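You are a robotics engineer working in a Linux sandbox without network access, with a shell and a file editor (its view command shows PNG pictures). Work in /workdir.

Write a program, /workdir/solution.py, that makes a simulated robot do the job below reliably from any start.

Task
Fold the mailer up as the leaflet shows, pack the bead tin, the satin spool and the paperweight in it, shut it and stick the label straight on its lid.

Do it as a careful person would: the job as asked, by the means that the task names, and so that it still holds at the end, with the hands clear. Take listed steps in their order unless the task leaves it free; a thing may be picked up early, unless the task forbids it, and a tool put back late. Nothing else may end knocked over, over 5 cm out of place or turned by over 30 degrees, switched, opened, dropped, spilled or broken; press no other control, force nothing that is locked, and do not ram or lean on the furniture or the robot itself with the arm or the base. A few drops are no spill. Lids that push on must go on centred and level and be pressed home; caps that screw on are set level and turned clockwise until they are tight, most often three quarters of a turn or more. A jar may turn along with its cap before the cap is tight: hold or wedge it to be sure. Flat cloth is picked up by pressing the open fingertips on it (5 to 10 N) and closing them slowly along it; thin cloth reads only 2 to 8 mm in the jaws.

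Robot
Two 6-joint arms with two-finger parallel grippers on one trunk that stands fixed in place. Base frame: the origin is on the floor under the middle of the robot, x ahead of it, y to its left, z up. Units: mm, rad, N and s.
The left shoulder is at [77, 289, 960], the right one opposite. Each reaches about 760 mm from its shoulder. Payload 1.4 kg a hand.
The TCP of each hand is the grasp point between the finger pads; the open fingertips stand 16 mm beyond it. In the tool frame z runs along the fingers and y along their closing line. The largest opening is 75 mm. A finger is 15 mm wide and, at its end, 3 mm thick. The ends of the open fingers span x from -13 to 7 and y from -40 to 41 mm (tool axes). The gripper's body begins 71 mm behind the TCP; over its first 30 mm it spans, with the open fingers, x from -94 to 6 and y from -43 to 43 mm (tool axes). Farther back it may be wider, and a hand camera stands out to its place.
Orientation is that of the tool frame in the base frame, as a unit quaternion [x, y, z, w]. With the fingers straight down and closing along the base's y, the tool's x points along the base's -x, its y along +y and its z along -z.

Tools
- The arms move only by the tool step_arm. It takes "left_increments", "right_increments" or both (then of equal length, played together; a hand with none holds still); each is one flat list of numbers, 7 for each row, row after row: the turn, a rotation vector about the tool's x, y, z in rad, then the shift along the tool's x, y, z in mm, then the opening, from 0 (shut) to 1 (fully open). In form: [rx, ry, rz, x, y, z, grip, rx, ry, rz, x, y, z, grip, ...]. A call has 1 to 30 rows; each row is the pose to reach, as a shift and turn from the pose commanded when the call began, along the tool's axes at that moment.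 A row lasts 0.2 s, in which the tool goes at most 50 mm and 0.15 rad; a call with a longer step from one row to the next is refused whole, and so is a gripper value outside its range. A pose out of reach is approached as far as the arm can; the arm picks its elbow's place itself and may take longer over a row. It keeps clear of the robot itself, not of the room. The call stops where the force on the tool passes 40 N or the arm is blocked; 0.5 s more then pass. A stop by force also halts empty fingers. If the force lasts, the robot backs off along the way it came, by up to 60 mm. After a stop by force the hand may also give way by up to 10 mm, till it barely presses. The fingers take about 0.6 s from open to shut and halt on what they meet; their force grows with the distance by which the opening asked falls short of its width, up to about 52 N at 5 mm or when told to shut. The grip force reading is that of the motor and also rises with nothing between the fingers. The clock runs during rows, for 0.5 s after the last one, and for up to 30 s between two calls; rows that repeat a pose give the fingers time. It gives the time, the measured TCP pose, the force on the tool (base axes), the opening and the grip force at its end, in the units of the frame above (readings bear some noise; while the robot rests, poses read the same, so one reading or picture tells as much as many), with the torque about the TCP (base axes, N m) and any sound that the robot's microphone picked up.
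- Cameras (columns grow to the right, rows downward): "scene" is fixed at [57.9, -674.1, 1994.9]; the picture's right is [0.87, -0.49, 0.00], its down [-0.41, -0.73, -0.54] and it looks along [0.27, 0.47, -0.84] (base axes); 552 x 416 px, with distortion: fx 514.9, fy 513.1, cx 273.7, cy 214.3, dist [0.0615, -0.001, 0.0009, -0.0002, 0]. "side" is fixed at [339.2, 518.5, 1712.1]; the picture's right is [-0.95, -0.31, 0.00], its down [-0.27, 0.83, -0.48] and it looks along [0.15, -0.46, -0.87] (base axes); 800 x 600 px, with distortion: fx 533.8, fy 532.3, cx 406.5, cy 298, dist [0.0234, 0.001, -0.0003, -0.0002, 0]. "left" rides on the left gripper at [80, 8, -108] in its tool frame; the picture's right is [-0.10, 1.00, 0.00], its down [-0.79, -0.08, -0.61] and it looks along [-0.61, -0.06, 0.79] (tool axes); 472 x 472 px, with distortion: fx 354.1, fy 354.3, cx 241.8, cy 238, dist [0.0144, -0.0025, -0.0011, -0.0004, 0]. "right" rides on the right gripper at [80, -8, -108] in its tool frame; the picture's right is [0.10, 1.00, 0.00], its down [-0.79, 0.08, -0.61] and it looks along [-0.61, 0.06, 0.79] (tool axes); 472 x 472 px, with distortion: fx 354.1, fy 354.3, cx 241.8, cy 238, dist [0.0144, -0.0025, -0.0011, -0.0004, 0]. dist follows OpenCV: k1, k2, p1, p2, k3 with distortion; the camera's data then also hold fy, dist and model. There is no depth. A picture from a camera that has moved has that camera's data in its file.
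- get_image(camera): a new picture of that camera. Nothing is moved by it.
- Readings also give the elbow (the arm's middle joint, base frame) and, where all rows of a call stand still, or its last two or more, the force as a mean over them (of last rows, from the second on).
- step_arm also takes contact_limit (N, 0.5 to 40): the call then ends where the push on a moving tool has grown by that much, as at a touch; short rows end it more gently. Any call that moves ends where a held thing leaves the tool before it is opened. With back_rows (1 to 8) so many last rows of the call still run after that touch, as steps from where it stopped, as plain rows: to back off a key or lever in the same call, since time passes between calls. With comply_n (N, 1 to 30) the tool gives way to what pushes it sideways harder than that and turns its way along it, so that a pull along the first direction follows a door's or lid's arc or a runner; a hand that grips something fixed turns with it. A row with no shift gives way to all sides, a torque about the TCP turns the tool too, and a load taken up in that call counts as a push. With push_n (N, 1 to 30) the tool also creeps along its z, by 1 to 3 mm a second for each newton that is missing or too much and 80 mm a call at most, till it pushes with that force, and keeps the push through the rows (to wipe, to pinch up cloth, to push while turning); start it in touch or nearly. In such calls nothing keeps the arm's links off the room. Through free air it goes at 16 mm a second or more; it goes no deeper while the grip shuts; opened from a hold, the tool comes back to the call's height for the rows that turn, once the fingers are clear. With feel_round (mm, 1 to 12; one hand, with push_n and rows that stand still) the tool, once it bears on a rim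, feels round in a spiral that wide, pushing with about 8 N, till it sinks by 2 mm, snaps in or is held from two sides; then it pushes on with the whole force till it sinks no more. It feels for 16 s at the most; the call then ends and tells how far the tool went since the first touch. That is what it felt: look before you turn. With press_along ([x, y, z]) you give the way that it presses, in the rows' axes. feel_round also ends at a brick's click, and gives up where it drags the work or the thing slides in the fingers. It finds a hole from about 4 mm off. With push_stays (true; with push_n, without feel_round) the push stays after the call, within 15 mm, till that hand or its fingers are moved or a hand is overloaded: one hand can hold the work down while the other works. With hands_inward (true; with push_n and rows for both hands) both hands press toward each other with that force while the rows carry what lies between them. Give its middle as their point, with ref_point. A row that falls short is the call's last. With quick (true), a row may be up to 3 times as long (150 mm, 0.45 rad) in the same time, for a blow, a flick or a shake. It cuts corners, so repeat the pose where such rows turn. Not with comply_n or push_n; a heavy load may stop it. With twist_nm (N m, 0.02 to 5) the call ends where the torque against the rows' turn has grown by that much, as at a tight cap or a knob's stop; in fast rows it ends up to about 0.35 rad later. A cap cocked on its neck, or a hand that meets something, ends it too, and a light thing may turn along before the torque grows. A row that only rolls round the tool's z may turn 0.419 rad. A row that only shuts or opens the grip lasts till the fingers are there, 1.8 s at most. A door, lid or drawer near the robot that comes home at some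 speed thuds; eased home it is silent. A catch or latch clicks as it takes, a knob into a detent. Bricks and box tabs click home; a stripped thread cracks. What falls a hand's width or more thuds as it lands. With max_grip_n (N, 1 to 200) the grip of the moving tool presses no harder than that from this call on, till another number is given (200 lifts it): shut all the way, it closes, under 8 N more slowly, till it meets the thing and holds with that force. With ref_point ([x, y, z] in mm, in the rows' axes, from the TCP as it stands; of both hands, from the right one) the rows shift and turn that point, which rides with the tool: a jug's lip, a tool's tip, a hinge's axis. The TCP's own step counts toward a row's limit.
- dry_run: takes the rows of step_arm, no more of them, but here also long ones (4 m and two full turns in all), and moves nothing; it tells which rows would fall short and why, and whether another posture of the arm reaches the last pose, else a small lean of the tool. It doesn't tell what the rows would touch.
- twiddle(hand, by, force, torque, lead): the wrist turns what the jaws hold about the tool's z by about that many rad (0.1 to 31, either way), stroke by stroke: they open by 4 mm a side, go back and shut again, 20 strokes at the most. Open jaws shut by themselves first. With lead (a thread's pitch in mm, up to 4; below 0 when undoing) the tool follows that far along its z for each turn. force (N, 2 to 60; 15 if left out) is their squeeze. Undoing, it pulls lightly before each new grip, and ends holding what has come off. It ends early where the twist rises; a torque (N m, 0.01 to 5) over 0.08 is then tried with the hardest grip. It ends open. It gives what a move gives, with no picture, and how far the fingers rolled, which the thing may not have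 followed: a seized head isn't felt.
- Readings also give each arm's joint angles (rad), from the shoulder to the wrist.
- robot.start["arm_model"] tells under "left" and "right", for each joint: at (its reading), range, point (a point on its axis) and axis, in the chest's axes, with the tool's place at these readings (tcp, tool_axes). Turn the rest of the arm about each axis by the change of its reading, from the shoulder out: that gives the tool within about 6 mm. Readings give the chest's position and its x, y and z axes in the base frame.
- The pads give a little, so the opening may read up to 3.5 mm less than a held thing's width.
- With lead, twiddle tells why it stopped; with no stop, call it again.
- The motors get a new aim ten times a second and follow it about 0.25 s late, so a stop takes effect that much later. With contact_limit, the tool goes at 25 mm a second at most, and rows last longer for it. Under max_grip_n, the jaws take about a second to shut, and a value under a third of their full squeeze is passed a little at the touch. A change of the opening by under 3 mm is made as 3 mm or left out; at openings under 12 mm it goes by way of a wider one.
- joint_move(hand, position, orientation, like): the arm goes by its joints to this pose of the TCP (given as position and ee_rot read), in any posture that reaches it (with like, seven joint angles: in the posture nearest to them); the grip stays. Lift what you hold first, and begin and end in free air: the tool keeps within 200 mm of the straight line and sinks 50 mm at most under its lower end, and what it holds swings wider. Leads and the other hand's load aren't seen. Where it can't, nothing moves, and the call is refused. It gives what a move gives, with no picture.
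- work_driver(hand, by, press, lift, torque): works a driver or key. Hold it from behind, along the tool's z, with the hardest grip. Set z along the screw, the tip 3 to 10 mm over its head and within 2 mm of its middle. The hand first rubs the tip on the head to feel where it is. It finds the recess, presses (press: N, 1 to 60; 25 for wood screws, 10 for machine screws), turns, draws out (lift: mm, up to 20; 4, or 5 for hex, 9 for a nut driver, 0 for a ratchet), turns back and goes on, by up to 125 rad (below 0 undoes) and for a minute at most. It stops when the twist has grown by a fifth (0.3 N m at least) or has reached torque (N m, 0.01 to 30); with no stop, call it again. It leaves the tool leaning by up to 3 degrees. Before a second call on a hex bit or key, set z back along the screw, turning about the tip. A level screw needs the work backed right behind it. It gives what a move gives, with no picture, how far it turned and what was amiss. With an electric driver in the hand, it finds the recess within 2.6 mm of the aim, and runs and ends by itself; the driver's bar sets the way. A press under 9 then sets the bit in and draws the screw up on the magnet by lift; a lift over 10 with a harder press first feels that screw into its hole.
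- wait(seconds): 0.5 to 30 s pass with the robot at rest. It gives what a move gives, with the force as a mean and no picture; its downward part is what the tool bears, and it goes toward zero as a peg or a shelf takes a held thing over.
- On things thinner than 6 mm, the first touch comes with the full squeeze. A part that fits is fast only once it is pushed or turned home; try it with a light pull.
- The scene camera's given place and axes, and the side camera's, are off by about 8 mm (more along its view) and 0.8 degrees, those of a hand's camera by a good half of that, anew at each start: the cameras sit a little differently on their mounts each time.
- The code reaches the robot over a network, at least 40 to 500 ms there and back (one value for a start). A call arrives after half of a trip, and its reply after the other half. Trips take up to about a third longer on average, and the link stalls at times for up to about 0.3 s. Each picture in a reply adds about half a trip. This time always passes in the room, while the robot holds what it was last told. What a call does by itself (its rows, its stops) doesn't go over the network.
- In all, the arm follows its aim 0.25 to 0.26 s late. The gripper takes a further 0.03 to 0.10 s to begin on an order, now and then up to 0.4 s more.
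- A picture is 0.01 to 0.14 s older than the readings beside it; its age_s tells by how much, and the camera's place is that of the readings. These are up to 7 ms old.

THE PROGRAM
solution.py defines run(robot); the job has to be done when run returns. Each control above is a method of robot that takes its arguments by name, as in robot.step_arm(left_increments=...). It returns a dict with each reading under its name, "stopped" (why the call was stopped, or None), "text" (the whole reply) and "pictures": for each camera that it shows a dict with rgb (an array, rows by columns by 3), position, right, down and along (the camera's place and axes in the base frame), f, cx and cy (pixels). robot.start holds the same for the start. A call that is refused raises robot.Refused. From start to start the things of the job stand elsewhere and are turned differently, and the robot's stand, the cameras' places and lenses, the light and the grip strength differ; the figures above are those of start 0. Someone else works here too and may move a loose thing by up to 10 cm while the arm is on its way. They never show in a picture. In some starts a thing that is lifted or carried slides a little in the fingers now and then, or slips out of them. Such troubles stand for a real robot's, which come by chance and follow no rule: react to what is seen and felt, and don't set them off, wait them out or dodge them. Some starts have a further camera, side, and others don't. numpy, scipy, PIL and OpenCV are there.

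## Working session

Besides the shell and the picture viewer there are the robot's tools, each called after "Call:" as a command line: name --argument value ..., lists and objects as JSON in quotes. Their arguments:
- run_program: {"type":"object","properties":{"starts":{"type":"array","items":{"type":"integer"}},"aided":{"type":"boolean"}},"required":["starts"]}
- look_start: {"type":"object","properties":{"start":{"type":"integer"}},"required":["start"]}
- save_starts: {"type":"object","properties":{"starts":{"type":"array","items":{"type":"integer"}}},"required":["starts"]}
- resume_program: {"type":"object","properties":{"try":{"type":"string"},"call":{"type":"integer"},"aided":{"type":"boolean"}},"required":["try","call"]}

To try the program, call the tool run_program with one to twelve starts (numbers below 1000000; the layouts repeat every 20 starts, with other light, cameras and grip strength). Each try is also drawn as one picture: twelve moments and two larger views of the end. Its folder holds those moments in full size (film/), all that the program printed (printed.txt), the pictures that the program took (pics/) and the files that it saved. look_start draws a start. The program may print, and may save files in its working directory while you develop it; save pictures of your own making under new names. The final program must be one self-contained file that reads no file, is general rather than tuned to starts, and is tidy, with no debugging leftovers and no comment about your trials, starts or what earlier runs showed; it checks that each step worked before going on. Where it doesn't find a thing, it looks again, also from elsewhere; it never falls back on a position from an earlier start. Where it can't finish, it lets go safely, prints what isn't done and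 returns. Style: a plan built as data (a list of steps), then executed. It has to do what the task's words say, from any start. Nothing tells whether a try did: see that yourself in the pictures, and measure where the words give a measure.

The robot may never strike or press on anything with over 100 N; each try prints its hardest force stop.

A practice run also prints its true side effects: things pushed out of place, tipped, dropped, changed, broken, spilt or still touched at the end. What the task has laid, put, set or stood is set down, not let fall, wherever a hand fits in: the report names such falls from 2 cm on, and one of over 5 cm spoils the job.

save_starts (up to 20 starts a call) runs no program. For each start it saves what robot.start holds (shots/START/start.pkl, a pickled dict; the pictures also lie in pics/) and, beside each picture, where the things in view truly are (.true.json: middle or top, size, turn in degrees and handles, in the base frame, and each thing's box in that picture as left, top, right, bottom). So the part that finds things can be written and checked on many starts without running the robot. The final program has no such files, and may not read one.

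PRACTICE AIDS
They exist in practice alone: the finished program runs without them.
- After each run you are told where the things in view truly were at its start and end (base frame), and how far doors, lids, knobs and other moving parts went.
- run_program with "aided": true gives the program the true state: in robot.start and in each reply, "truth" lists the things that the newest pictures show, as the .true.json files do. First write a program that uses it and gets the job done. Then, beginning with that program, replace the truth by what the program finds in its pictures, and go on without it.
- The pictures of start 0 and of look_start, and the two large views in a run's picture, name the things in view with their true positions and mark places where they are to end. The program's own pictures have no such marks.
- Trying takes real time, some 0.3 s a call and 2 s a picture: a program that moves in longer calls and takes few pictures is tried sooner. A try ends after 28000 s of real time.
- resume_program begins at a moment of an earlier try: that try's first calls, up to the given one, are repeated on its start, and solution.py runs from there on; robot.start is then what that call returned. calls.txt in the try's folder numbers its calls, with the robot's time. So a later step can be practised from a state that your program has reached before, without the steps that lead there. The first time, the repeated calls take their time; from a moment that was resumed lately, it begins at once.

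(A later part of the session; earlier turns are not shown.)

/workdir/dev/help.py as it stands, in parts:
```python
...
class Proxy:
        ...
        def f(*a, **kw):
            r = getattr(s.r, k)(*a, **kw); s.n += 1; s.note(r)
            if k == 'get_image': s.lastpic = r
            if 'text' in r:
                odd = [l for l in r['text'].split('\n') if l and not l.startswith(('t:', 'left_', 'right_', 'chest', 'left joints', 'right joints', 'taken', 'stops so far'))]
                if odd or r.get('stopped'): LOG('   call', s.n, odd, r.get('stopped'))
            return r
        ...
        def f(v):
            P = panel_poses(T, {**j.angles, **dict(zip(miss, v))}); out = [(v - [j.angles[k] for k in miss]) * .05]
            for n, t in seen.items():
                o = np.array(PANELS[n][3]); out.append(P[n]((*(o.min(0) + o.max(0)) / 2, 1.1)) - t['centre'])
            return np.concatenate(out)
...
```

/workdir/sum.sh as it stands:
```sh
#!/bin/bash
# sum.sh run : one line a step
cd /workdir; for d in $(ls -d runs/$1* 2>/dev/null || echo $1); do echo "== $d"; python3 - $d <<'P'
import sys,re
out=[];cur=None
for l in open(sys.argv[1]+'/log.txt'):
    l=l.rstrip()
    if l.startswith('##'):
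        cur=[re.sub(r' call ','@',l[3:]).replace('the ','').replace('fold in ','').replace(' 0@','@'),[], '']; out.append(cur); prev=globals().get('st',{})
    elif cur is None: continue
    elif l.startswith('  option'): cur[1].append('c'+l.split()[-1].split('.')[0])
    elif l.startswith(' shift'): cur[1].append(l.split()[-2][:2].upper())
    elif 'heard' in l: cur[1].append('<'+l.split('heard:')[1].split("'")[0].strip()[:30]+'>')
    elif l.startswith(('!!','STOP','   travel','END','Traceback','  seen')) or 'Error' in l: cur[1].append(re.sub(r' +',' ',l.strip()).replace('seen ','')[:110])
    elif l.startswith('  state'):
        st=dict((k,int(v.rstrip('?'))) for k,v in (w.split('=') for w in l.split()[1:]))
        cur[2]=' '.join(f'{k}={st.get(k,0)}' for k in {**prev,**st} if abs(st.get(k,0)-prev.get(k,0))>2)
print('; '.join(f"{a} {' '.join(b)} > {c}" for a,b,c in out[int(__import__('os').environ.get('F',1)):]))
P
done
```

```bash
cd /workdir && grep -n 'brisk' src/*.py | cut -c1-160; grep -n "LOG(' shift'" src/*.py; grep -n -A12 '^class Key' src/*.py; grep -E 'item|solid|survey|pack the' runs/096_start48/log.txt | cut -c1-150 | head -30; ls runs/096_start48/pics | tail -22 | tr '\n' ' '
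```

```text
src/20_arm.py:36:        self.brisk = False          # whether the stroke is to pass here without a pause
src/60_fold.py:143:        held, brisk = [i + 1 for i, key in enumerate(keys) if key.holds], [key for key in keys if key.brisk]
src/60_fold.py:150:                if brisk:
src/60_fold.py:151:                    self.follow(arm, brisk, step=9); show(self,'brisk',arm)
src/60_fold.py:152:                return held[0] + len(brisk)
src/60_fold.py:216:            keys[-1].holds, keys[-1].brisk, keys[-1].peak = a == 21, 21 < a < peak - 7, a == peak
src/55_shift.py:44:        LOG(' shift', target.p[:2], round(target.yaw), way and way.__name__, round(cost))
src/20_arm.py:29:class Key:
src/20_arm.py-30-    """One moment of a stroke: the fingertips' pose and opening, what they press with, the panels' angles then, and
src/20_arm.py-31-    by how many degrees the touch is aslant to the way that the panel goes."""
src/20_arm.py-32-
src/20_arm.py-33-    def __init__(self, pose, opening, press=Press(), angles=None, slant=0.0):
src/20_arm.py-34-        self.pose, self.opening, self.press, self.angles, self.slant = pose, opening, press, angles, slant
src/20_arm.py-35-        self.holds = False          # whether the fingertip must be found to hold an edge here
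src/20_arm.py-36-        self.brisk = False          # whether the stroke is to pass here without a pause
src/20_arm.py-37-        self.pinch = False          # whether the fingers are to shut here
src/20_arm.py-38-        self.firm = False           # whether the fingertips must have got here before they go on
src/20_arm.py-39-        self.peak = False           # whether the stroke has done its work here
src/20_arm.py-40-
src/20_arm.py-41-    def shifted(self, d):
  item satin spool 0.58 ('err', array([-2.5,  2.4]), np.float64(13.0))
  item bead tin 0.37 ('err', array([-2.1,  2.8]), np.float64(13.0))
  item paperweight 0.35 ('err', array([-0.9,  6.4]), np.float64(7.0))
  solid label 0.97 [296.7 524.  815. ] -27.2 ('err', array([ 1.7, -1.4]), np.float64(-0.2))
 survey edge [220. 190. 740.] 0 foot [664. 174. 740.] -12 board [ 361.3 -156.7  740. ] -13
## pack the paperweight 0 call 787
  item satin spool 0.49 ('err', array([-2.5,  2.4]), np.float64(13.0))
  item bead tin 0.38 ('err', array([-6.3, 14.8]), np.float64(13.0))
  item paperweight 0.04 ('err', array([-137.,   12.]), np.float64(7.0))
  item paperweight 0.18 ('err', array([-126.5, -131.8]), np.float64(7.0))
  solid paperweight 0.0 [ 236. -250.  758.] 15.0 ('err', array([-211.5,  -73.3]), np.float64(22.0))
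!!  pack the paperweight the paperweight is not to be seen where it should be
## pack the paperweight 1 call 812
  item satin spool 0.49 ('err', array([-2.5,  2.4]), np.float64(13.0))
  item bead tin 0.37 ('err', array([-6.3, 14.8]), np.float64(13.0))
  item paperweight 0.18 ('err', array([-160.8,    3.6]), np.float64(7.0))
  solid paperweight 0.0 [ 208. -110.  767.] -45.0 ('err', array([-241.9,   66.2]), np.float64(-38.0))
!!  pack the paperweight the paperweight is not to be seen where it should be
## pack the paperweight 2 call 824
  item satin spool 0.49 ('err', array([-2.5,  2.4]), np.float64(13.0))
  item bead tin 0.37 ('err', array([-6.3, 14.8]), np.float64(13.0))
  item paperweight 0.17 ('err', array([-160.8,    3.6]), np.float64(7.0))
  solid paperweight 0.0 [368. -98. 767.] -25.0 ('err', array([-82.2,  81. ]), np.float64(-18.0))
!!  pack the paperweight the paperweight is not to be seen where it should be
## pack the paperweight 3 call 837
  item satin spool 0.5 ('err', array([-2.5,  2.4]), np.float64(13.0))
  item bead tin 0.38 ('err', array([-6.3, 14.8]), np.float64(13.0))
  item paperweight 0.18 ('err', array([-126.5, -131.8]), np.float64(7.0))
  solid paperweight 0.0 [ 236. -250.  758.] 15.0 ('err', array([-211.5,  -73.3]), np.float64(22.0))
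!!  pack the paperweight the paperweight is not to be seen where it should be
888_side.json 888_side.png 891_right.json 891_right.png 897_left.json 897_left.png 898_right.json 898_right.png 899_scene.json 899_scene.png 900_side.json 900_side.png 903_right.json 903_right.png 909_left.json 909_left.png 910_right.json 910_right.png 911_scene.json 911_scene.png 912_side.json 912_side.png 
```

```bash
cd /workdir && grep -hE '  item ' runs/09[0-7]_start*/log.txt | awk '{n=$2; if($2=="bead"||$2=="satin"){s=$4}else{s=$3}; print n, s}' | sort | awk '{a[$1]=a[$1]" "$2} END{for(k in a) print k, a[k]}' | cut -c1-700; cat src/50_moves.py
```

```text
paperweight  0.04 0.14 0.17 0.17 0.18 0.18 0.18 0.18 0.18 0.18 0.18 0.18 0.18 0.18 0.19 0.2 0.21 0.21 0.21 0.22 0.22 0.22 0.23 0.23 0.24 0.25 0.25 0.25 0.26 0.26 0.27 0.27 0.27 0.27 0.28 0.28 0.28 0.28 0.28 0.29 0.29 0.3 0.3 0.3 0.31 0.31 0.31 0.32 0.32 0.32 0.32 0.33 0.33 0.33 0.33 0.34 0.34 0.34 0.34 0.34 0.34 0.35 0.35 0.35 0.35 0.35 0.36 0.36 0.36 0.36 0.36 0.37 0.37 0.37 0.37 0.37 0.37 0.38 0.38 0.38 0.38 0.38 0.4 0.4 0.4 0.42 0.5
bead  0.09 0.1 0.1 0.17 0.17 0.18 0.21 0.21 0.21 0.22 0.22 0.23 0.24 0.24 0.24 0.24 0.25 0.25 0.25 0.25 0.26 0.26 0.27 0.27 0.27 0.27 0.27 0.27 0.27 0.27 0.27 0.28 0.28 0.28 0.29 0.29 0.3 0.3 0.3 0.31 0.31 0.31 0.32 0.32 0.32 0.32 0.33 0.33 0.33 0.33 0.33 0.33 0.33 0.33 0.34 0.34 0.34 0.34 0.34 0.34 0.34 0.35 0.35 0.36 0.36 0.36 0.37 0.37 0.37 0.37 0.37 0.37 0.37 0.37 0.37 0.37 0.37 0.37 0.38 0.38 0.38 0.38 0.38 0.38 0.38 0.38 0.38 0.38 0.38 0.38 0.39 0.39 0.39 0.39 0.39 0.39 0.39 0.39 0.4 0.4 0.4 0.4 0.41 0.41 0.42 0.43 0.44 0.44 0.44 0.5
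satin  0.21 0.21 0.37 0.38 0.39 0.4 0.45 0.45 0.45 0.46 0.49 0.49 0.49 0.5 0.5 0.51 0.51 0.57 0.57 0.57 0.58 0.58 0.58 0.58 0.58 0.59 0.59 0.59 0.59 0.59 0.59 0.59 0.59 0.59 0.6 0.6 0.6 0.61 0.61 0.61 0.62 0.63 0.64 0.64 0.64 0.64 0.64 0.65 0.65 0.66 0.66 0.66 0.66 0.66 0.66 0.66 0.66 0.67 0.67 0.67 0.67 0.67 0.67 0.67 0.68 0.68 0.68 0.68 0.69 0.69 0.69 0.69 0.69 0.7 0.7 0.7 0.7 0.7 0.7 0.7 0.7 0.7 0.7 0.71 0.72 0.72 0.72 0.72 0.72 0.73 0.73 0.73 0.73 0.73 0.74 0.75 0.75 0.75

    # ------------------------------------------------------------ moving about

    def other(self, arm):
        return self.right if arm is self.left else self.left

    def room(self, arm, rows, angles=None, touching=(), other_rows=None, finger=0, slack=6):
        """For each thing, the room round an arm in each of these rows. The fingers, or one, may meet the touching panels."""
        centres, radii = balls = arm_balls(arm, rows)
        free = hand_balls(arm.side)[:FINGER_BALLS, 4] * finger >= 0
        room = {name: (thing.distance(centres) - radii)[:, FINGER_BALLS * (name in touching):].min(axis=1) for name, thing in self.things.items()}
        room["table"] = (centres[..., 2] - radii - TABLE)[:, FINGER_BALLS:].min(axis=1)
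        tips = centres[:, :6]
        room["table's edge"] = np.where(tips[..., 2] < TABLE + 20, self.edge.inv()(tips)[..., 0], 1000).min(axis=1)
        for name, pose in panel_poses(self.box, {**self.angles, **(angles or {})}).items():
            behind = 50 * (name.replace("lid wing", "back ear") in set(touching) - {name})     # an ear is pushed past its wing
            gaps = Slab(pose, PANELS[name][3], -behind, CARD).distance(centres) - radii
            gaps[:, :FINGER_BALLS] += slack + 1000 * free * (name in touching)
            room[name] = gaps.min(axis=1)
        sent = arm_balls(arm, rows, sent=True)
        room["stand"] = (PLINTH.distance(sent[0]) - radii).min(axis=1)
        room["trunk"] = (TRUNK.distance(sent[0]) - radii)[:, :-10].min(axis=1)
        if other_rows != []:
            other = self.other(arm)
            other_rows = other_rows or [(other.aim, other.grip, other.wrench)]
            theirs, theirs_sent = arm_balls(other, other_rows), arm_balls(other, other_rows, sent=True)
            room["other arm"] = np.min([gap(balls, theirs), gap(sent, theirs) + 4, gap(balls, theirs_sent) + 4, gap(sent, theirs_sent) + 4], axis=0)
        return room

    def clearance(self, arm, rows, **options):
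        """The least room round an arm along these rows, and what it is to."""
        return min((gaps.min(), name) for name, gaps in self.room(arm, rows, **options).items())

    def lack(self, arm, stops, opening):
        """How much room a way through these joint readings lacks. It should have that of its ends, and more away from them."""
        rows = arm.sweep_joints(*stops, opening=opening, pace=0.028)
        tips, lacks = arm.chain(np.array([row[0] for row in rows]))[0], {}
        away = [0.1 * np.linalg.norm(tips - tips[end], axis=1) for end in (0, -1)]
        for name, gaps in self.room(arm, rows).items():
            lacks[name] = np.maximum(0, np.minimum(np.minimum(gaps[0] + away[0], gaps[-1] + away[1]), 18) - gaps)
        worst = max(lacks, key=lambda name: lacks[name].max())
        return lacks[worst].max() + 0.02 * np.sum(list(lacks.values())), worst

    def travel(self, arm, pose, opening=None, must=False):
        """Take a hand through free air to a pose: by the first plain way that leaves room, or else by one mended at random."""
        def aside(p, back, up, *level):
            return p.shifted(vec(*level or (0, 0), up) - back * p.R[:, 2])

        here, rng, shifts = arm.goal, np.random.default_rng(0), [(0, 60), (70, 0), (50, 80), (0, 150)]
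        shifts += list(rng.uniform((0, 0, -70, -90), (80, 110, 60, 90), (14, 4)))
        q, joints = arm.posture([pose] + [aside(p, *shift) for p in (here, pose) for shift in shifts])
        if joints[0] < 0.04:
            q[0] = arm.nearest(pose, q[0])
        goal, (outs, ins) = q[0], np.split(np.where(joints[1:, None] > 0.05, q[1:], np.repeat([arm.aim, q[0]], len(shifts), axis=0)), 2)
        ways = [(arm.aim, goal)] + [way for out, back in zip(outs, ins) for way in ((out, goal), (arm.aim, back), (out, back))]
        best = (np.inf,)
        for i in range(220):
            if i < len(ways):
                way = np.linspace(*ways[i], 3)
            else:
                way = best[2] + rng.normal(0, rng.choice((0.05, 0.12, 0.3)), (3, 6)) * vec(0.6, 0.6, 0.6, 1, 1, 1.5) * (rng.random((3, 1)) < 0.6)
                way = np.clip(way, *(arm.limits + (0.08, -0.08)).T)
            best = min(best, (*self.lack(arm, [*way, goal], opening), way), key=lambda b: b[0])
            if best[0] < 2.5 + i / 60:
                break
        if best[0] > 2.5: LOG('   travel', arm.name, round(best[0]), best[1], i)
        if best[0] > 14 and not must:
            raise Failed(f"the {arm.name} hand finds no way past the {best[1]}")
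        self.play({arm: arm.sweep_joints(*best[2], goal, opening=opening)})

    def leave(self, arm):
        self.travel(arm, self.rest_pose(arm), OPENING, must=True)

    def make_way(self, arm):
        """Take the other hand aside, unless it is at work."""
        if self.resting(self.other(arm)):
            self.play({self.other(arm): self.aside(self.other(arm), 470)})

    def let_go(self):
        """After a mishap: stop pressing, open the fingers a little, draw the hands back and take them away."""
        self.stirred.add("floor")
        for way in (lambda arm: -arm.pose.R[:, 2], lambda arm: Z, lambda arm: unit(Z + arm.side * Y), lambda arm: arm.side * Y):
            for arm in sorted(self.arms, key=lambda arm: arm.name == self.holder):
                try:
                    if arm.pose.p[2] < TABLE + 240 and not self.resting(arm):
                        arm.load, here = 0.0, arm.pose
                        self.press_on(arm, Press(), here, arm.opening + 14, *[here] * 3, max_grip_n=200)
                        self.move(arm, here.shifted(45 * way(arm)), step=8)
                    with suppress(self.robot.Refused):
                        self.regain(arm)
                    if not self.resting(arm):
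                        self.leave(arm)
                except (Failed, self.robot.Refused) as trouble:
                    print(f"drawing back: {trouble}"); LOG('!!  back', trouble)
        self.holder, self.down = None, 0

    def crease(self, name, along=0.0):
        """A crease's frame as it stands now, moved along the crease."""
        return panel_poses(self.box, self.angles)[PANELS[name][0]] * CREASES[name] * Pose((0, along, 0))

    def key_rows(self, arm, keys):
        """Rows for a list of Keys, and the least room that the joints have in them."""
        q, room = arm.posture([key.pose for key in keys])
        at, force, torque = np.swapaxes([(key.pose.R @ key.press.at, key.press.force, key.press.torque) for key in keys], 0, 1)
        return list(zip(q, [key.opening / OPENING for key in keys], np.c_[force, np.cross(at, force) + torque])), room

    def rate(self, arm, keys, touching):
        """How much room a stroke leaves, and to what."""
        rows, joints = self.key_rows(arm, keys)
        if joints.min() < 0.04:
            return -100.0, "reach"
        return min([(joints.min() * 150, "joints")] + [self.clearance(arm, [row], angles=key.angles, touching=touching, other_rows=[])
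                                                       for row, key in zip(rows, keys)])

    def pins(self, spots, down, work):
        """Keys in which fingertips bear on one of these spots, each with how near the work comes to shifting it."""
        leans = [(0, 0)] + [(lean, towards) for lean in (18, 36) for towards in range(0, 360, 45)]
        hands = [(hand(yaw, *lean), 0) for yaw in range(-120, 121, 30) for lean in leans]
        hands += [(hand(yaw) @ turn(Y, lean), opening) for yaw in range(-135, 136, 15) for lean in (-30, -15, 0, 15, 30, 42) for opening in PINS]
        keys = [Key(Pose((x, y, CARD + 6 * abs(R[2, 0]) + 2.7 * abs(R[2, 1])), R), opening) for x, y in spots for R, opening in hands]
        tips = np.array([key.pose(np.outer((-0.5, 0.5), Y) * key.opening) for key in keys])
        on_card = np.min([Slab(Pose(), PANELS[name][3], -99, 99).distance(tips) for name in self.lying(work)], axis=0).max(axis=1) < -7
        places, forces = np.array([key.pose(key.press.at) for key in work]), np.array([key.press.force for key in work])
        strain = np.abs(np.cross(places - self.box(tips.mean(axis=1))[:, None], forces)[..., 2]).max(axis=1)
        strain /= down * np.array([20 + key.opening / 2 for key in keys])
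        for wall in (name for name in PANELS if PANELS[name][0] == "floor"):
            edge = self.crease(wall)
            lifting = (np.cross(places - edge.p, forces) @ edge.R[:, 1]).max()
            strain = np.maximum(strain, lifting / (160 + 0.7 * down * np.maximum(0, -edge.inv()(self.box(tips))[..., 0]).mean(axis=1)))
        return [(Key(self.box * keys[i].pose, keys[i].opening), strain[i]) for i in np.nonzero(on_card & (strain < 1.15))[0]]

    def pinches(self, arm, name):
        """Keys in which a hand takes the standing front wall, or the lid by way of a flat wing, by its faces, as for pins."""
        if name == "lid":
            keys = [self.astride(name, (x, arm.side * 68), turn(Y, 90) @ hand(yaw) @ turn(Y, lean * arm.side * np.sign(yaw)), {}, 30)
                    for x in (190, 198) for yaw in (-90, 90) for lean in (38, 48, 58, 68)]
        else:
            upright = np.clip(86, self.angles[name], self.angles[name] + 4)
            keys = [self.astride(name, (-106, arm.side * y), turn(Y, -90) @ hand(yaw) @ turn(Y, lean), {name: upright}, 22)
                    for y in (0, 18, 35, 50) for yaw in (-90, 90) for lean in (-30, -15, 0, 15, 30, 45)]
        for key in keys:
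            key.pinch = True
        return [(key, 0.0) for key in keys]

    def lying(self, work):
        """The panels that stay flat on the table during a stroke."""
        poses = panel_poses(self.box, {**self.angles, **next(key for key in work if key.peak).angles})
        return [name for name, pose in poses.items() if pose(CORNERS[name])[:, 2].max() < TABLE + 5]

    def best_pin(self, arm, spots, down, work):
        """How well, and in what Key, a hand can best hold the mailer while the other works: at a spot, or by a named panel."""
        named = isinstance(spots, str)
        options = self.pinches(arm, spots) if named else self.pins(spots, down, work)
        if not options:
            return -np.inf, None
        rows, joints = self.key_rows(arm, [key.backed(up) for up in (0, 45) for key, _ in options])
        fit = np.nonzero(joints.reshape(2, -1).min(axis=0) > 0.1)[0]
        if not len(fit):
            return -np.inf, None
        keys, strain = zip(*[options[i] for i in fit])
        hardest = max(work, key=lambda key: np.linalg.norm(key.press.force[:2]))
        rows = [(*rows[i][:2], self.bracing(key.pose, down, hardest).wrench(key.pose)) for i, key in zip(fit, keys)]
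        work_rows, touching = self.key_rows(self.other(arm), work)[0], self.lying(work) + [spots, arm.name + " lid wing"][:named * (1 + (spots == "lid"))]
        rooms = [self.room(arm, rows, key.angles, touching, [] if i else work_rows[::2], slack=0) for i, key in enumerate(work[1::5] + [key for key in work if key.peak])]
        room = np.min([gaps for room in rooms for gaps in room.values()], axis=0)
        score = np.minimum(room, 16) + 0.05 * room - 6 * np.array(strain)
        score -= [10 * (1 + key.pose.R[2, 2]) + 0.08 * max(0, arm.side * (self.box.p[1] - key.pose.p[1])) for key in keys]
        best = score.argmax()
        P = self.box.inv() * keys[best].pose; LOG('   pin', arm.name, P.p, keys[best].opening, P.R[:, 0], P.R[:, 2], 'twist', round(strain[best], 2), min((round(g[best]), n) for r in rooms for n, g in r.items()))
        return score[best], keys[best]

    def bracing(self, pose, down, key):
        """What a pinning hand presses with, so as to take most of what the other hand pushes with."""
        push = key.press.force * vec(1, 1, 0)
        share = np.clip(1 - 0.35 * down / (np.linalg.norm(push) + 1e-6), 0.4, 1)
        return Press(-down * Z - share * push, torque=-share * np.cross(key.pose(key.press.at) - pose.p, push) * Z)
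```

```bash
cd /workdir && cat dev/mont.py | head -20; ls runs/096_start48/pics | awk -F_ '$1>775 && $1<815' | grep png | tr '\n' ' '; python3 - <<'E'
from PIL import Image
import glob
fs=sorted(f for f in glob.glob('runs/096_start48/pics/*.png') if 780<=int(f.split('/')[-1].split('_')[0])<=812)
print(fs)
ims=[Image.open(f).convert('RGB') for f in fs[:6]]
W=Image.new('RGB',(1800,1000))
for i,im in enumerate(ims):
    im.thumbnail((600,500)); W.paste(im,((i%3)*600,(i//3)*500))
W.save('/tmp/a.png')
E
```

```text
import sys,cv2,numpy as np,glob
# mont.py out cols scale files...
out,cols,sc=sys.argv[1],int(sys.argv[2]),float(sys.argv[3]); fs=sys.argv[4:]
ims=[cv2.imread(f) for f in fs]
h=int(ims[0].shape[0]*sc);w=int(ims[0].shape[1]*sc)
L=[]
for f,i in zip(fs,ims):
    k=min(h/i.shape[0],w/i.shape[1]); j=cv2.resize(i,None,fx=k,fy=k,interpolation=cv2.INTER_CUBIC if k>1 else cv2.INTER_AREA)[:h,:w]
    c=np.zeros((h,w,3),np.uint8);c[:j.shape[0],:j.shape[1]]=j
    cv2.putText(c,f.split('/')[-1][:-4],(3,14),0,0.5,(0,255,255),1);L.append(c)
while len(L)%cols:L.append(L[0]*0)
cv2.imwrite(out,np.vstack([np.hstack(L[i:i+cols]) for i in range(0,len(L),cols)]),[cv2.IMWRITE_JPEG_QUALITY,92])
784_left.png 785_right.png 786_scene.png 787_side.png ['runs/096_start48/pics/784_left.png', 'runs/096_start48/pics/785_right.png', 'runs/096_start48/pics/786_scene.png', 'runs/096_start48/pics/787_side.png']
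```

View /tmp/a.png

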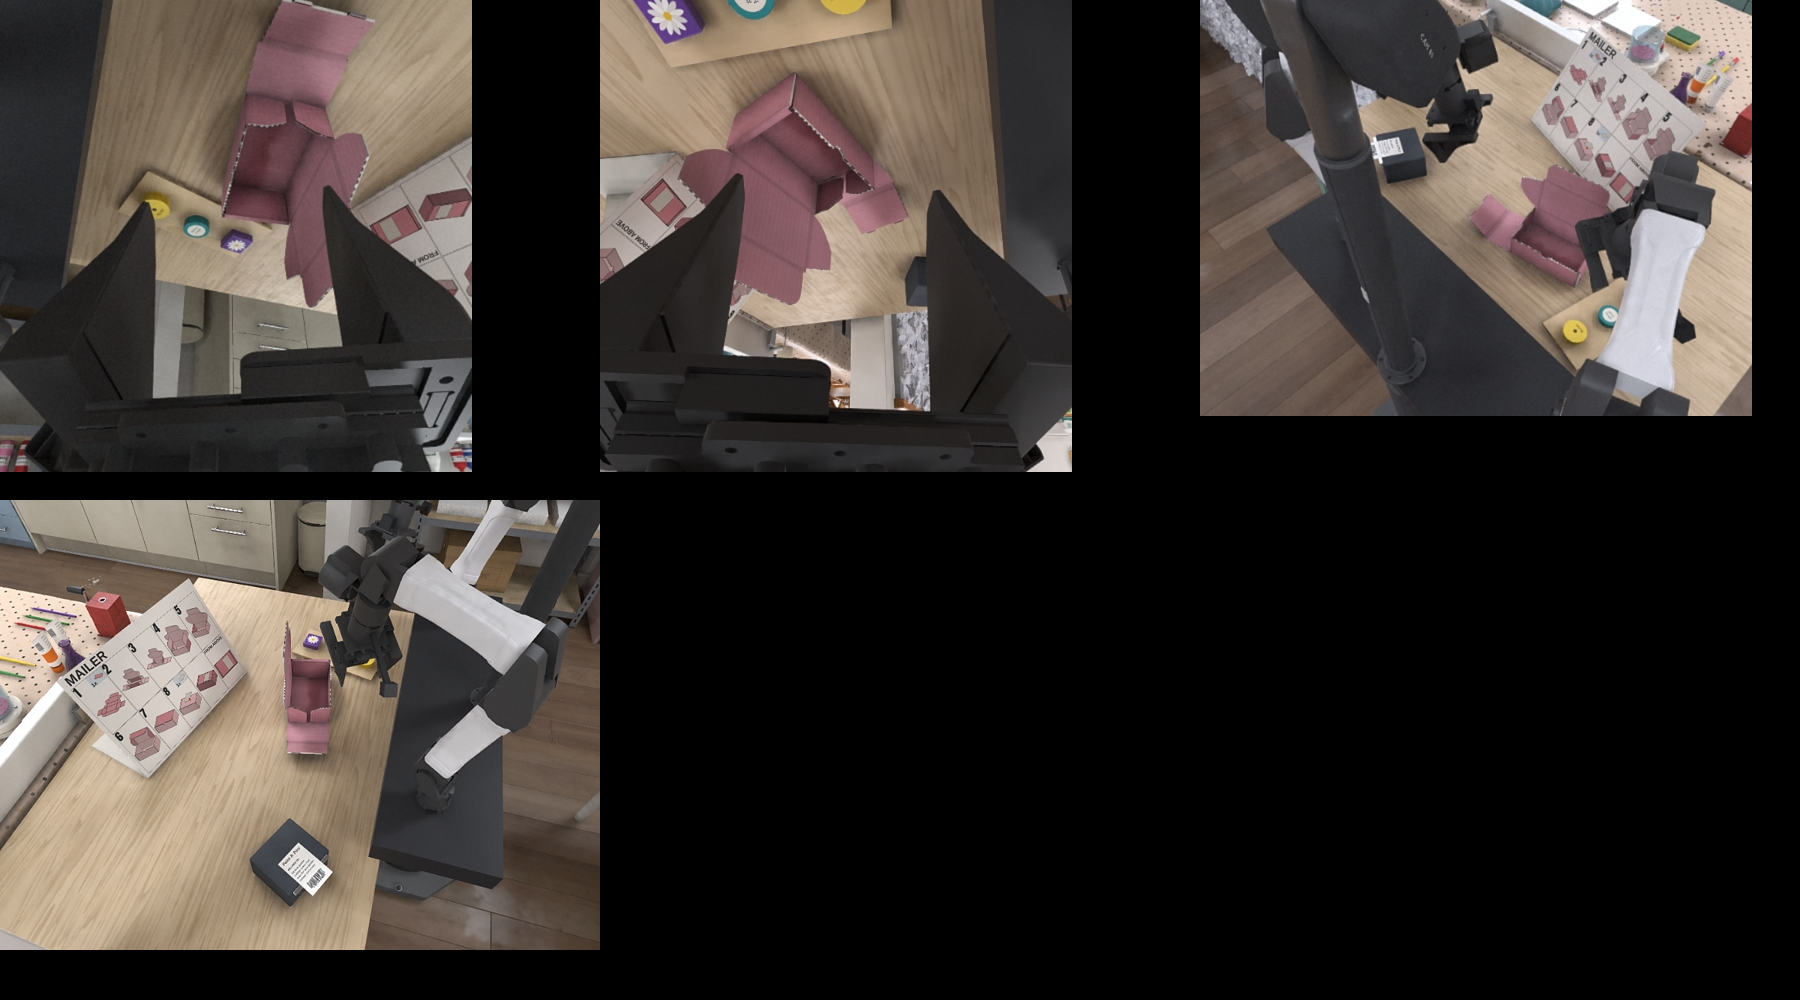

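```bash
cd /workdir && head -14 runs/096_start48/log.txt | cut -c1-170; grep -n -A10 'def solid_error' dev/help.py; ./sum.sh 096_start48 | cut -c1-200 | tail -32; head -c 600 runs/096_start48/printed.txt
```

```text
## find the things 0 call 0
  option None None 0
 blank scene 0.7 0.89 [372. 178. 740.] 36
 blank side 0.7 0.84 [372. 178. 740.] 36
 off [10. 27.  0.] -1.0
left 10 0.52 [-0.4  0.  -0.   1.3 -0.3  0.4 -0.4  1.   0.4  0.6  0.6 -2.5 -0.9 -0.2 -0.7  1.9  1.2  0.1  0.4  0.4 -1.1  0.1]
  off aim right [ -0.7  12.  -26.3  11.1   1.    1.4]
  off aim right [  0.5  10.6 -20.5  11.5   2.9   0.7]
right 10 0.45 [-0.1  0.3  0.  -0.1  0.2  0.7 -2.  -1.  -0.4 -1.7  0.2  0.3  0.4 -0.4 -0.5  0.6  1.5  0.5  0.4 -0.7 -0.5 -0.4]
  item satin spool 0.58 ('err', array([-2.5,  2.4]), np.float64(13.0))
  item bead tin 0.37 ('err', array([-2.1,  2.8]), np.float64(13.0))
  item paperweight 0.35 ('err', array([-0.9,  6.4]), np.float64(7.0))
  feeder 0.38 [336.  498.  777.5]
  solid label 0.97 [296.7 524.  815. ] -27.2 ('err', array([ 1.7, -1.4]), np.float64(-0.2))
162:def solid_error(name, pose):
163-    T = JOB.robot.truth if JOB else {}
164-    if name not in T or not hasattr(JOB, 'off'): return ''
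165-    t = T[name]; P = JOB.off.inv() * pose
166-    return 'err', P.p[:2] - t['centre'][:2], round(wrap(P.yaw - t['yaw'], 90), 1)
167-def true_state(j):
168-    k = copy.copy(j); k.angles = dict(j.angles); sync(k); j.off = k.off
169-    return k.box, k.angles
170-TRUST = False
171-SEE = getattr(Job, 'estimate', None)
172-def nm(n): return ''.join(SHORT.get(w, w) for w in n.split())
== runs/096_start48
start back wall@87 c13 c13 c11 SL > bw=33 Rbe=16; start front wall@136 c11 SL travel left 4 feeder 70 > fw=52; lift front wall@187 c3 SL > fw=84 Lfe=-3; lift back wall@230 c5 > bw=61 Rbe=13; raise bac
crease the right side: the card's edge keeps slipping off the finger
crease the right side: the card's edge keeps slipping off the finger
roll the right side: the card does not give way
pack the paperweight: the paperweight is not to be seen where it should be
pack the paperweight: the paperweight is not to be seen where it should be
pack the paperweight: the paperweight is not to be seen where it should be
pack the paperweight: the paperweight is not to be seen where it should be
pack the paperweight: the paperweight is not to be seen where it should be
STOP could not pack the paperweight
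```

```bash
cd /workdir && ./sum.sh 096_start48 | tail -1 | fold -w 220 | tail -9; grep -E '^##|state|look ' runs/096_start48/log.txt | tail -32 | cut -c1-170; grep -h ' off \[' runs/09[4-7]_*/log.txt | tr '\n' ' ' | cut -c1-1200; grep -h 'survey' runs/096_*/log.txt | cut -c1-120
```

```text
start back wall@87 c13 c13 c11 SL > bw=33 Rbe=16; start front wall@136 c11 SL travel left 4 feeder 70 > fw=52; lift front wall@187 c3 SL > fw=84 Lfe=-3; lift back wall@230 c5 > bw=61 Rbe=13; raise back wall@249 c6 > fw=7
7 bw=88 Rbe=-11 Lbe=-13; raise front wall@274 c1 > fw=86 Rfe=-7; start right back ear@294 c8 > Rbe=44; right back ear@314 c5 > bw=79 Rbe=85; start left back ear@334 c4 > bw=88 Lbe=45; left back ear@355 c4 > bw=79 Lbe=84;
 right front ear@378 c120 c3 SL travel left 3 trunk 10 DR > fw=79 bw=70 Rfe=86; left front ear@438 c4 travel left 3 left front ear 175 > Lfe=86; crease right side@462 c1 > Rwt=8 Riw=8; crease right side 1@478 c0 > ; crea
se right side 2@497 c0 DR !! crease the right side the card's edge keeps slipping off the finger > ; crease right side 3@540 c0 !! crease the right side the card's edge keeps slipping off the finger > ; crease right side
 4@570 c0 > Rwt=20 Riw=20; square back wall@588 c6 > bw=89; square front wall@603 c1 > fw=86; roll right side@619 c8 !! roll the right side the card does not give way Rroll!42+0 > Rwt=28 Riw=28 Row=44; roll right side 1@
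650 c8 <click, click> > Rbe=90 Row=90 Rwt=90 Riw=90; seat right tabs@688 c1 > ; crease left side@702 c3 > Liw=36; roll left side@721 c34 c19 c39 c32 c14 c20 c26 DR <click, click> > Lbe=90 Liw=90 Low=90 Lwt=90; seat left 
tabs@774 c2 > ; pack paperweight@787 c14 DR !! pack the paperweight the paperweight is not to be where it should be > ; pack paperweight 1@812 c13 !! pack the paperweight the paperweight is not to be where it should be >
 ; pack paperweight 2@824 c13 !! pack the paperweight the paperweight is not to be where it should be > ; pack paperweight 3@837 c13 !! pack the paperweight the paperweight is not to be where it should be > ; pack paperw
eight 4@849 c33 c13 !! pack the paperweight the paperweight is not to be where it should be STOP could not pack the paperweight > 
  look 28 call 688 box [391.4 186.9] -10 cpu 270 12:09
## seat the right tabs 0 call 688
  state fw=87 bw=87 Lfe=88 Lbe=83 Rfe=90 Rbe=90 Row=90 Rwt=90 Riw=90
  look 29 call 702 box [391.3 186.9] -10 cpu 273 12:36
## crease the left side 0 call 702
  state fw=87 bw=87 Lfe=88 Lbe=84 Liw=36 Rfe=90 Rbe=90 Row=90 Rwt=90 Riw=90
  look 30 call 721 box [391.6 186.3] -10 cpu 278 13:16
## roll the left side 0 call 721
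  state fw=87 bw=88 Lfe=89 Lbe=83 Liw=35 Rfe=90 Rbe=90 Row=90 Rwt=90 Riw=90
  look 31 call 736 box [408.3  31.5] 12 cpu 292 14:05
  state fw=88 bw=89 Lfe=90 Lbe=90 Low=90 Lwt=90 Liw=90 Rfe=90 Rbe=90 Row=90 Rwt=90 Riw=90
  look 32 call 774 box [408.8  32.1] 12 cpu 297 15:48
## seat the left tabs 0 call 774
  state fw=88 bw=89 Lfe=90 Lbe=90 Low=90 Lwt=90 Liw=90 Rfe=90 Rbe=90 Row=90 Rwt=90 Riw=90
  look 33 call 787 box [408.5  32.2] 12 cpu 300 16:10
## pack the paperweight 0 call 787
  state fw=88 bw=89 Lfe=90 Lbe=90 Low=90 Lwt=90 Liw=90 Rfe=90 Rbe=90 Row=90 Rwt=90 Riw=90
  look 34 call 801 box [357.4  69.8] -29 cpu 304 16:34
  state fw=88 bw=89 Lfe=90 Lbe=90 Low=90 Lwt=90 Liw=90 Rfe=90 Rbe=90 Row=90 Rwt=90 Riw=90
  look 35 call 812 box [357.5  69.7] -29 cpu 306 16:47
## pack the paperweight 1 call 812
  state fw=89 bw=89 Lfe=90 Lbe=90 Low=90 Lwt=90 Liw=90 Rfe=90 Rbe=90 Row=90 Rwt=90 Riw=90
  look 36 call 824 box [357.3  69.8] -29 cpu 310 17:03
## pack the paperweight 2 call 824
  state fw=89 bw=89 Lfe=90 Lbe=90 Low=90 Lwt=90 Liw=90 Rfe=90 Rbe=90 Row=90 Rwt=90 Riw=90
  look 37 call 837 box [357.1  69.4] -29 cpu 313 17:16
## pack the paperweight 3 call 837
  state fw=88 bw=89 Lfe=90 Lbe=90 Low=90 Lwt=90 Liw=90 Rfe=90 Rbe=90 Row=90 Rwt=90 Riw=90
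  look 38 call 849 box [357.1  69.5] -29 cpu 316 17:29
## pack the paperweight 4 call 849
  state fw=89 bw=89 Lfe=90 Lbe=90 Low=90 Lwt=90 Liw=90 Rfe=90 Rbe=90 Row=90 Rwt=90 Riw=90
  look 39 call 861 box [357.6  69.4] -29 cpu 324 17:50
 off [10. 27.  0.] -1.0  off [-11.   5.   0.] -1.0  off [13. -4.  0.] 1.0  off [  5. -14.   0.] -0.0  off [-7.  7.  0.] -0.0  off [-9. -1.  0.] -1.0  off [ 8. 11.  0.] 0.0  off [-5. -7.  0.] 1.0  off [ 8. -6.  0.] 0.0  off [2. 0. 0.] -0.0  off [-2.  6.  0.] 1.0  off [-23.   1.   0.] -1.0  off [10. 27.  0.] -1.0  off [  5. -14.   0.] -0.0  off [-7.  7.  0.] -0.0  off [ 8. -6.  0.] 0.0  off [-2.  6.  0.] 1.0  off [-23.   1.   0.] -1.0  off [10. 27.  0.] -1.0  off [  5. -14.   0.] -0.0  off [-9. -1.  0.] -1.0  off [-23.   1.   0.] -1.0  off [-3. -3.  0.] -1.0  off [-15.   1.   0.] -1.0  off [-15.   8.   0.] -1.0  off [-4. -1.  0.] -0.0  off [ 0. -5.  0.] -2.0  off [-1.  0.  0.] 1.0  off [42.  0.  0.] -2.0  off [-9.  0.  0.] -1.0  off [10. 27.  0.] -1.0  off [-9. -1.  0.] -1.0  off [-23.   1.   0.] -1.0  off [-3. -3.  0.] -1.0  off [-15.   1.   0.] -1.0  off [-15.   8.   0.] -1.0  off [-4. -1.  0.] -0.0  off [ 0. -5.  0.] -2.0 
 survey edge [220. 190. 740.] 0 foot [664. 174. 740.] -12 board [ 361.3 -156.7  740. ] -13
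 survey edge [196.  86. 740.] 0 foot [696. 210. 740.] -12 board [ 393.3 -174.   740. ] 15
 survey edge [228. 186. 740.] 0 foot [704. 154. 740.] -2 board [ 448. -102.  740.] -1
 survey edge [116. 230. 740.] 0 foot [608. 266. 740.] -12 board [ 346.7 -116.7  740. ] 4
 survey edge [236. 106. 740.] 0 foot [760.  26. 740.] -8 board [ 469.3 -271.3  740. ] -8
 survey edge [144.  62. 740.] 2 foot [644. 122. 740.] 6 board [ 357.3 -194.   740. ] 11
 survey edge [156. 130. 740.] 0 foot [628. 162. 740.] -12 board [ 369.3 -171.3  740. ] 152
 survey edge [236.   2. 740.] 0 foot [756.  78. 740.] -2 board [ 446.7 -256.7  740. ] 8
 survey edge [160. 146. 740.] 0 foot [656. 146. 740.] -2 board [ 284.  -203.3  740. ] -7
 survey edge [240.  66. 740.] 0 foot [728.  66. 740.] 6 board [ 460. -242.  740.] 154
 survey edge [324.  98. 740.] 0 foot [848. 122. 740.] 0 board [ 506.7 -176.7  740. ] 16
 survey edge [132. 114. 740.] 0 foot [620.  70. 740.] 0 board [ 290.7 -216.7  740. ] -17
```

```bash
cd /workdir && python3 dev/mont.py /tmp/a.png 2 1.1 runs/096_start48/pics/{909_left,910_right,911_scene,912_side}.png
```

```text
(no output)
```

View /tmp/a.png

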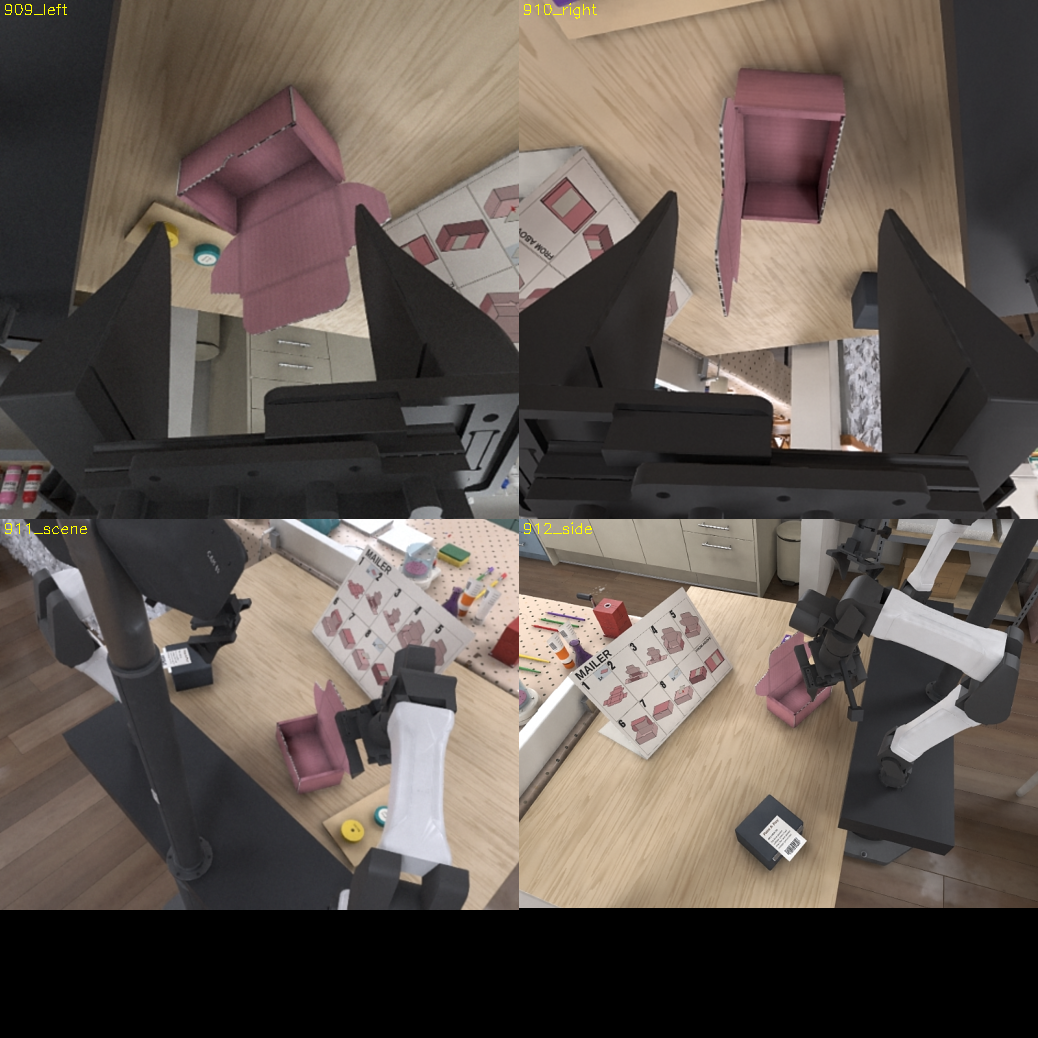

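```bash
cd /workdir && cat src/55_shift.py && sed -n 1,60p src/20_arm.py && grep -n 'def strength' -A4 src/*.py && cat dev/ed.py
```

```text
    def best_key(self, options, touching, other_rows=[]):
        """Of these (arm, key, cost), the one with most room at the key and on the way to it: (cost, arm, key)."""
        best = (np.inf,)
        for arm in self.arms:
            mine = [(key, cost) for a, key, cost in options if a is arm]
            if mine:
                rows, joints = self.key_rows(arm, [key.backed(up) for up in (0, 45) for key, _ in mine])
                room = np.min([100 * joints, *self.room(arm, rows, None, touching, other_rows).values()], axis=0).reshape(2, -1).min(axis=0)
                costs = 18 - np.minimum(room, 18) + [cost for _, cost in mine]
                best = min(best, (costs.min(), arm, mine[costs.argmin()][0]), key=lambda b: b[0])
        LOG('  best_key', round(best[0], 1), best[1].name, (self.box.inv() * best[2].pose).p, (self.box.inv() * best[2].pose).R.T.ravel())
        return best

    def reach(self, arm, key):
        """Bring the fingertips to a key along the fingers, having made up for what they miss by just before it."""
        self.make_way(arm)
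        self.travel(arm, key.backed(45).pose, key.opening)
        self.move(arm, key.backed(10).pose, key.backed(10).pose, step=10)
        key = key.aimed(key.backed(10).pose.p - arm.pose.p)
        self.move(arm, key.pose, key.pose, step=4)
        return key

    # ------------------------------------------------------------ shifting the mailer

    def free_place(self, x, y, yaw):
        """The pose nearest to this one to which the mailer can be slid with room round it, and stays on the table."""
        poses = panel_poses(Pose(), self.angles)
        points = np.vstack([poses[name](np.c_[rim + (np.roll(rim, 1, axis=0) - rim) * t, np.zeros(len(rim))])
                            for name in PANELS for rim in [np.array(PANELS[name][3])] for t in (0, 0.33, 0.67)])
        places = [flat(x + dx, v, yaw) for dx in range(-70, 51, 10) for v in range(-120, 261, 10)]
        moved = np.array([[self.box.towards(place, t)(points) for t in (0, 0.3, 0.6, 1)] for place in places])
        gaps = np.min([thing.distance(moved).min(axis=2) for thing in self.things.values()], axis=0)
        costs = [((place.p[0] - x) / 14) ** 2 + ((place.p[1] - y) / 50) ** 2 + max(0, 66 - self.edge.inv()(place.p)[0]) ** 2 / 10 for place in places]
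        costs += np.maximum(0, 28 - gaps[:, 3]) ** 2 / 20 + np.maximum(0, np.minimum(gaps[:, 0], 8) - gaps.min(axis=1)) ** 2
        return places[np.argmin(costs)]

    def shift(self, target):
        """Slide the mailer to a place, in the way that leaves more room, if there is one. A way that has failed counts as tighter."""
        flaps = max(abs(self.angles[side + " outer wall"]) + abs(self.rolled(side)) for side in SIDES)
        ways = [way for way, possible in ((self.slide, flaps < 20), (self.drag, self.angles["front wall"] > 60)) if possible]
        cost, action, way = min([(cost + 8 * self.tries[way.__name__], action, way) for way in ways for cost, action in [way(target)]],
                                key=lambda option: option[0], default=(np.inf, None, None))
        LOG(' shift', target.p[:2], round(target.yaw), way and way.__name__, round(cost))
        if cost > 40:
            return False
        self.stirred = {"floor"}
        self.tries[way.__name__] += 1
        action()
        self.box = target
        self.look()
        if self.near(target):
            self.tries[way.__name__] = 0
        return True

    def slide(self, target):
        """Slide the mailer over the table, with two fingertips on each of its side flaps."""
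        def go():
            for arm, grip in keys.items():
                self.pin(arm, Key(start * grip, PINS[1]), 6)
            count = 2 + int(max(np.linalg.norm((target * grip).p - (start * grip).p) for grip in keys.values()) / 4)
            ways = {arm: [start.towards(target, t) * grip for t in np.linspace(0, 1, count)] for arm, grip in keys.items()}
            self.play({arm: arm.line(Press(2.5 * unit(way[-1].p - way[0].p) - 6 * Z), *way, way[-1]) for arm, way in ways.items()})
            for _ in range(3):
                lags = {arm: ((target * grip).p - arm.pose.p) * vec(1, 1, 0) for arm, grip in keys.items()}
                if np.linalg.norm(list(lags.values()), axis=1).max() > 3:
                    self.play({arm: arm.line(*[arm.goal.shifted(lag)] * 2, step=4) for arm, lag in lags.items()})
            self.play({arm: arm.line(Press(-6 * Z), *[Pose((*arm.pose.p[:2], arm.goal.p[2]), arm.goal.R)] * 2, step=5) for arm in self.arms})
            self.box = target
            for arm in self.arms:
                self.unpin(arm, Key(arm.goal, PINS[1]))
                self.leave(arm)

        start, keys, cost = self.box, {}, 0
        for arm in self.arms:
            grips = [Pose((0, arm.side * y, CARD + 6 * abs(R[2, 0])), R) for y in (115, 135, 180, 200) for yaw in range(-120, 121, 15)
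                     for R in (hand(yaw) @ turn(Y, lean) for lean in (0, 15, -15, 30))]
            rooms = []
            for self.box in (target, start):
                rows, joints = self.key_rows(arm, [Key(self.box * grip, PINS[1]).backed(up) for up in (0, 45) for grip in grips])
                rooms += [joints * 100, *self.room(arm, rows, touching=[n for n in PANELS if "wall" in n and arm.name in n], other_rows=[]).values()]
                centres, radii = arm_balls(arm, rows)
                rooms.append((arm.side * self.box.inv()(centres)[..., 1] - radii)[:, :-8].min(axis=1) - 10)
            room = np.minimum(np.reshape(rooms, (-1, len(grips))).min(axis=0), 20)
            best = np.argmax(room - [10 * grip.R[2, 2] + 0.02 * abs(grip.p[1]) for grip in grips])
            keys[arm], cost = grips[best], max(cost, 18 - room[best])
        return cost, go

    def drag(self, target):
        """Slide the mailer by its front wall or, once it is shut, with two fingertips on its lid."""
        def go():
            at = self.reach(arm, key).pose
            end = target * start.inv() * at
            self.move(arm, Press(-5 * Z) if shut else 0.0, *[at] * 5); show(self, 'pinched', arm)
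            self.move(arm, end, end, end, step=6, swing=2); show(self, 'dragged', arm)
            self.box = target
            end = Pose((*arm.pose.p[:2], end.p[2]), end.R)
            self.move(arm, Press(), key.opening, *[end] * 3, end.shifted(-45 * end.R[:, 2]), step=10)
            self.leave(arm)

        start, shut, options = self.box, self.angles["lid"] > 75, []
        touching = ["lid" if shut else "front wall"]
        for arm in self.arms:
            on_lid = [Key(start * Pose((0, 0, WALL + 6 * abs(R[2, 0])), R), PINS[0]) for yaw in range(-90, 91, 30) for R in (hand(yaw), hand(yaw) @ turn(Y, -15))]
            keys, self.box = on_lid if shut else [key for key, _ in self.pinches(arm, "front wall")], target
            rows, joints = self.key_rows(arm, [Key(target * start.inv() * key.pose, key.opening) for key in keys])
            later, self.box = np.min([100 * joints, *self.room(arm, rows, None, touching, []).values()], axis=0), start
            options += [(arm, key, 10 * (1 + key.pose.R[2, 2]) + 2 * max(0, 10 - room)) for key, room in zip(keys, later)]
        cost, arm, key = self.best_key(options, touching)
        return cost, go


# ---------------------------------------------------------------- arms

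TIP = vec(0, 0, 16)                 # the fingertips, from the TCP
PAD = vec(0, 0, -11)                # where the pads bear, from the fingertips
OPENING = 75.0
PINS = 60.0, 32.0                   # the openings of a hand that holds the mailer down
STICTION = vec(2, 6, 4, 4, 4, 4) / 1000       # how far each joint stays behind its aim
STIFFNESS = vec(75, 75, 72, 15.5, 11, 10) * 1000    # of the motors, in N mm a rad
FLEX = vec(2, 0.8, 2.2, 5, 9, 10) / 1e6             # of the links, which the readings don't show, in rad a N mm
BACKLASH = vec(2, 1, 0, 0, 0.3, 0.3) / 1000   # how far each link stays behind its motor
# What is calibrated, as (expected value, spread): joint zeros; turn and shift of the camera's mount; turn and shift of
# the arm's foot; give of the joints under the arm's weight.
ARM_PRIOR = np.array([(0, .03)] * 3 + [(0, .07)] * 3 + [(0, .005)] * 3 + [(0, 3.5)] * 3 + [(0, .01), (-.015, .015), (0, .03)]
                     + [(0, 20)] * 3 + [(.006, .005), (.025, .012), (.13, .05), (.22, .08)]).T


class Press:
    """A force that the hand is to exert at a point given from the fingertips, in the hand's axes."""

    def __init__(self, force=(0, 0, 0), at=(0, 0, 0), torque=(0, 0, 0)):
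        self.force, self.at, self.torque = np.array([force, at, torque], float)

    def wrench(self, pose):
        return np.r_[self.force, np.cross(pose.R @ self.at, self.force) + self.torque]


class Key:
    """One moment of a stroke: the fingertips' pose and opening, what they press with, the panels' angles then, and
    by how many degrees the touch is aslant to the way that the panel goes."""

    def __init__(self, pose, opening, press=Press(), angles=None, slant=0.0):
        self.pose, self.opening, self.press, self.angles, self.slant = pose, opening, press, angles, slant
        self.holds = False          # whether the fingertip must be found to hold an edge here
        self.brisk = False          # whether the stroke is to pass here without a pause
        self.pinch = False          # whether the fingers are to shut here
        self.firm = False           # whether the fingertips must have got here before they go on
        self.peak = False           # whether the stroke has done its work here

    def shifted(self, d):
        return Key(self.pose.shifted(d), self.opening, angles=self.angles)

    def aimed(self, off):
        return Key(self.pose.shifted(off), self.opening, self.press, self.angles)

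    def backed(self, distance):
        return self.shifted(-distance * self.pose.R[:, 2])


class Arm:
    """Kinematics of one arm, as its motors read them and as they truly are."""

    def __init__(self, start, name):
        model = start["arm_model"][name]
        chest = Pose(start["chest position"], np.array(start["chest axes"]).T)
        self.name, self.side = name, 1 if name == "left" else -1
        self.joints = [i for i, a in enumerate(model["axis"]) if np.any(a)]
        self.zero, self.limits = np.array(model["at"])[self.joints], np.array(model["range"])[self.joints]
        self.limits[2, 0] = max(self.limits[2, 0], 0.3)      # the elbow is never to be straight
src/32_model.py:37:def strength(name):
src/32_model.py-38-    """The moment at which a crease yields, in N mm."""
src/32_model.py-39-    outline = CREASES[name].inv()(CORNERS[name])
src/32_model.py-40-    return 1.3 * np.ptp(outline[outline[:, 0] < 3, 1])
src/32_model.py-41-
def sub(path, *pairs):
    s=open(path).read()
    if isinstance(pairs[0],str): pairs=list(zip(pairs[::2],pairs[1::2]))
    for a,b in pairs:
        assert s.count(a)==1,(path,a,s.count(a))
        s=s.replace(a,b)
    open(path,'w').write(s)
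def between(path,a,b,new):
    s=open(path).read(); i=s.index(a); k=s.index(b,i) if b else len(s); open(path,'w').write(s[:i]+new+s[k:])
```

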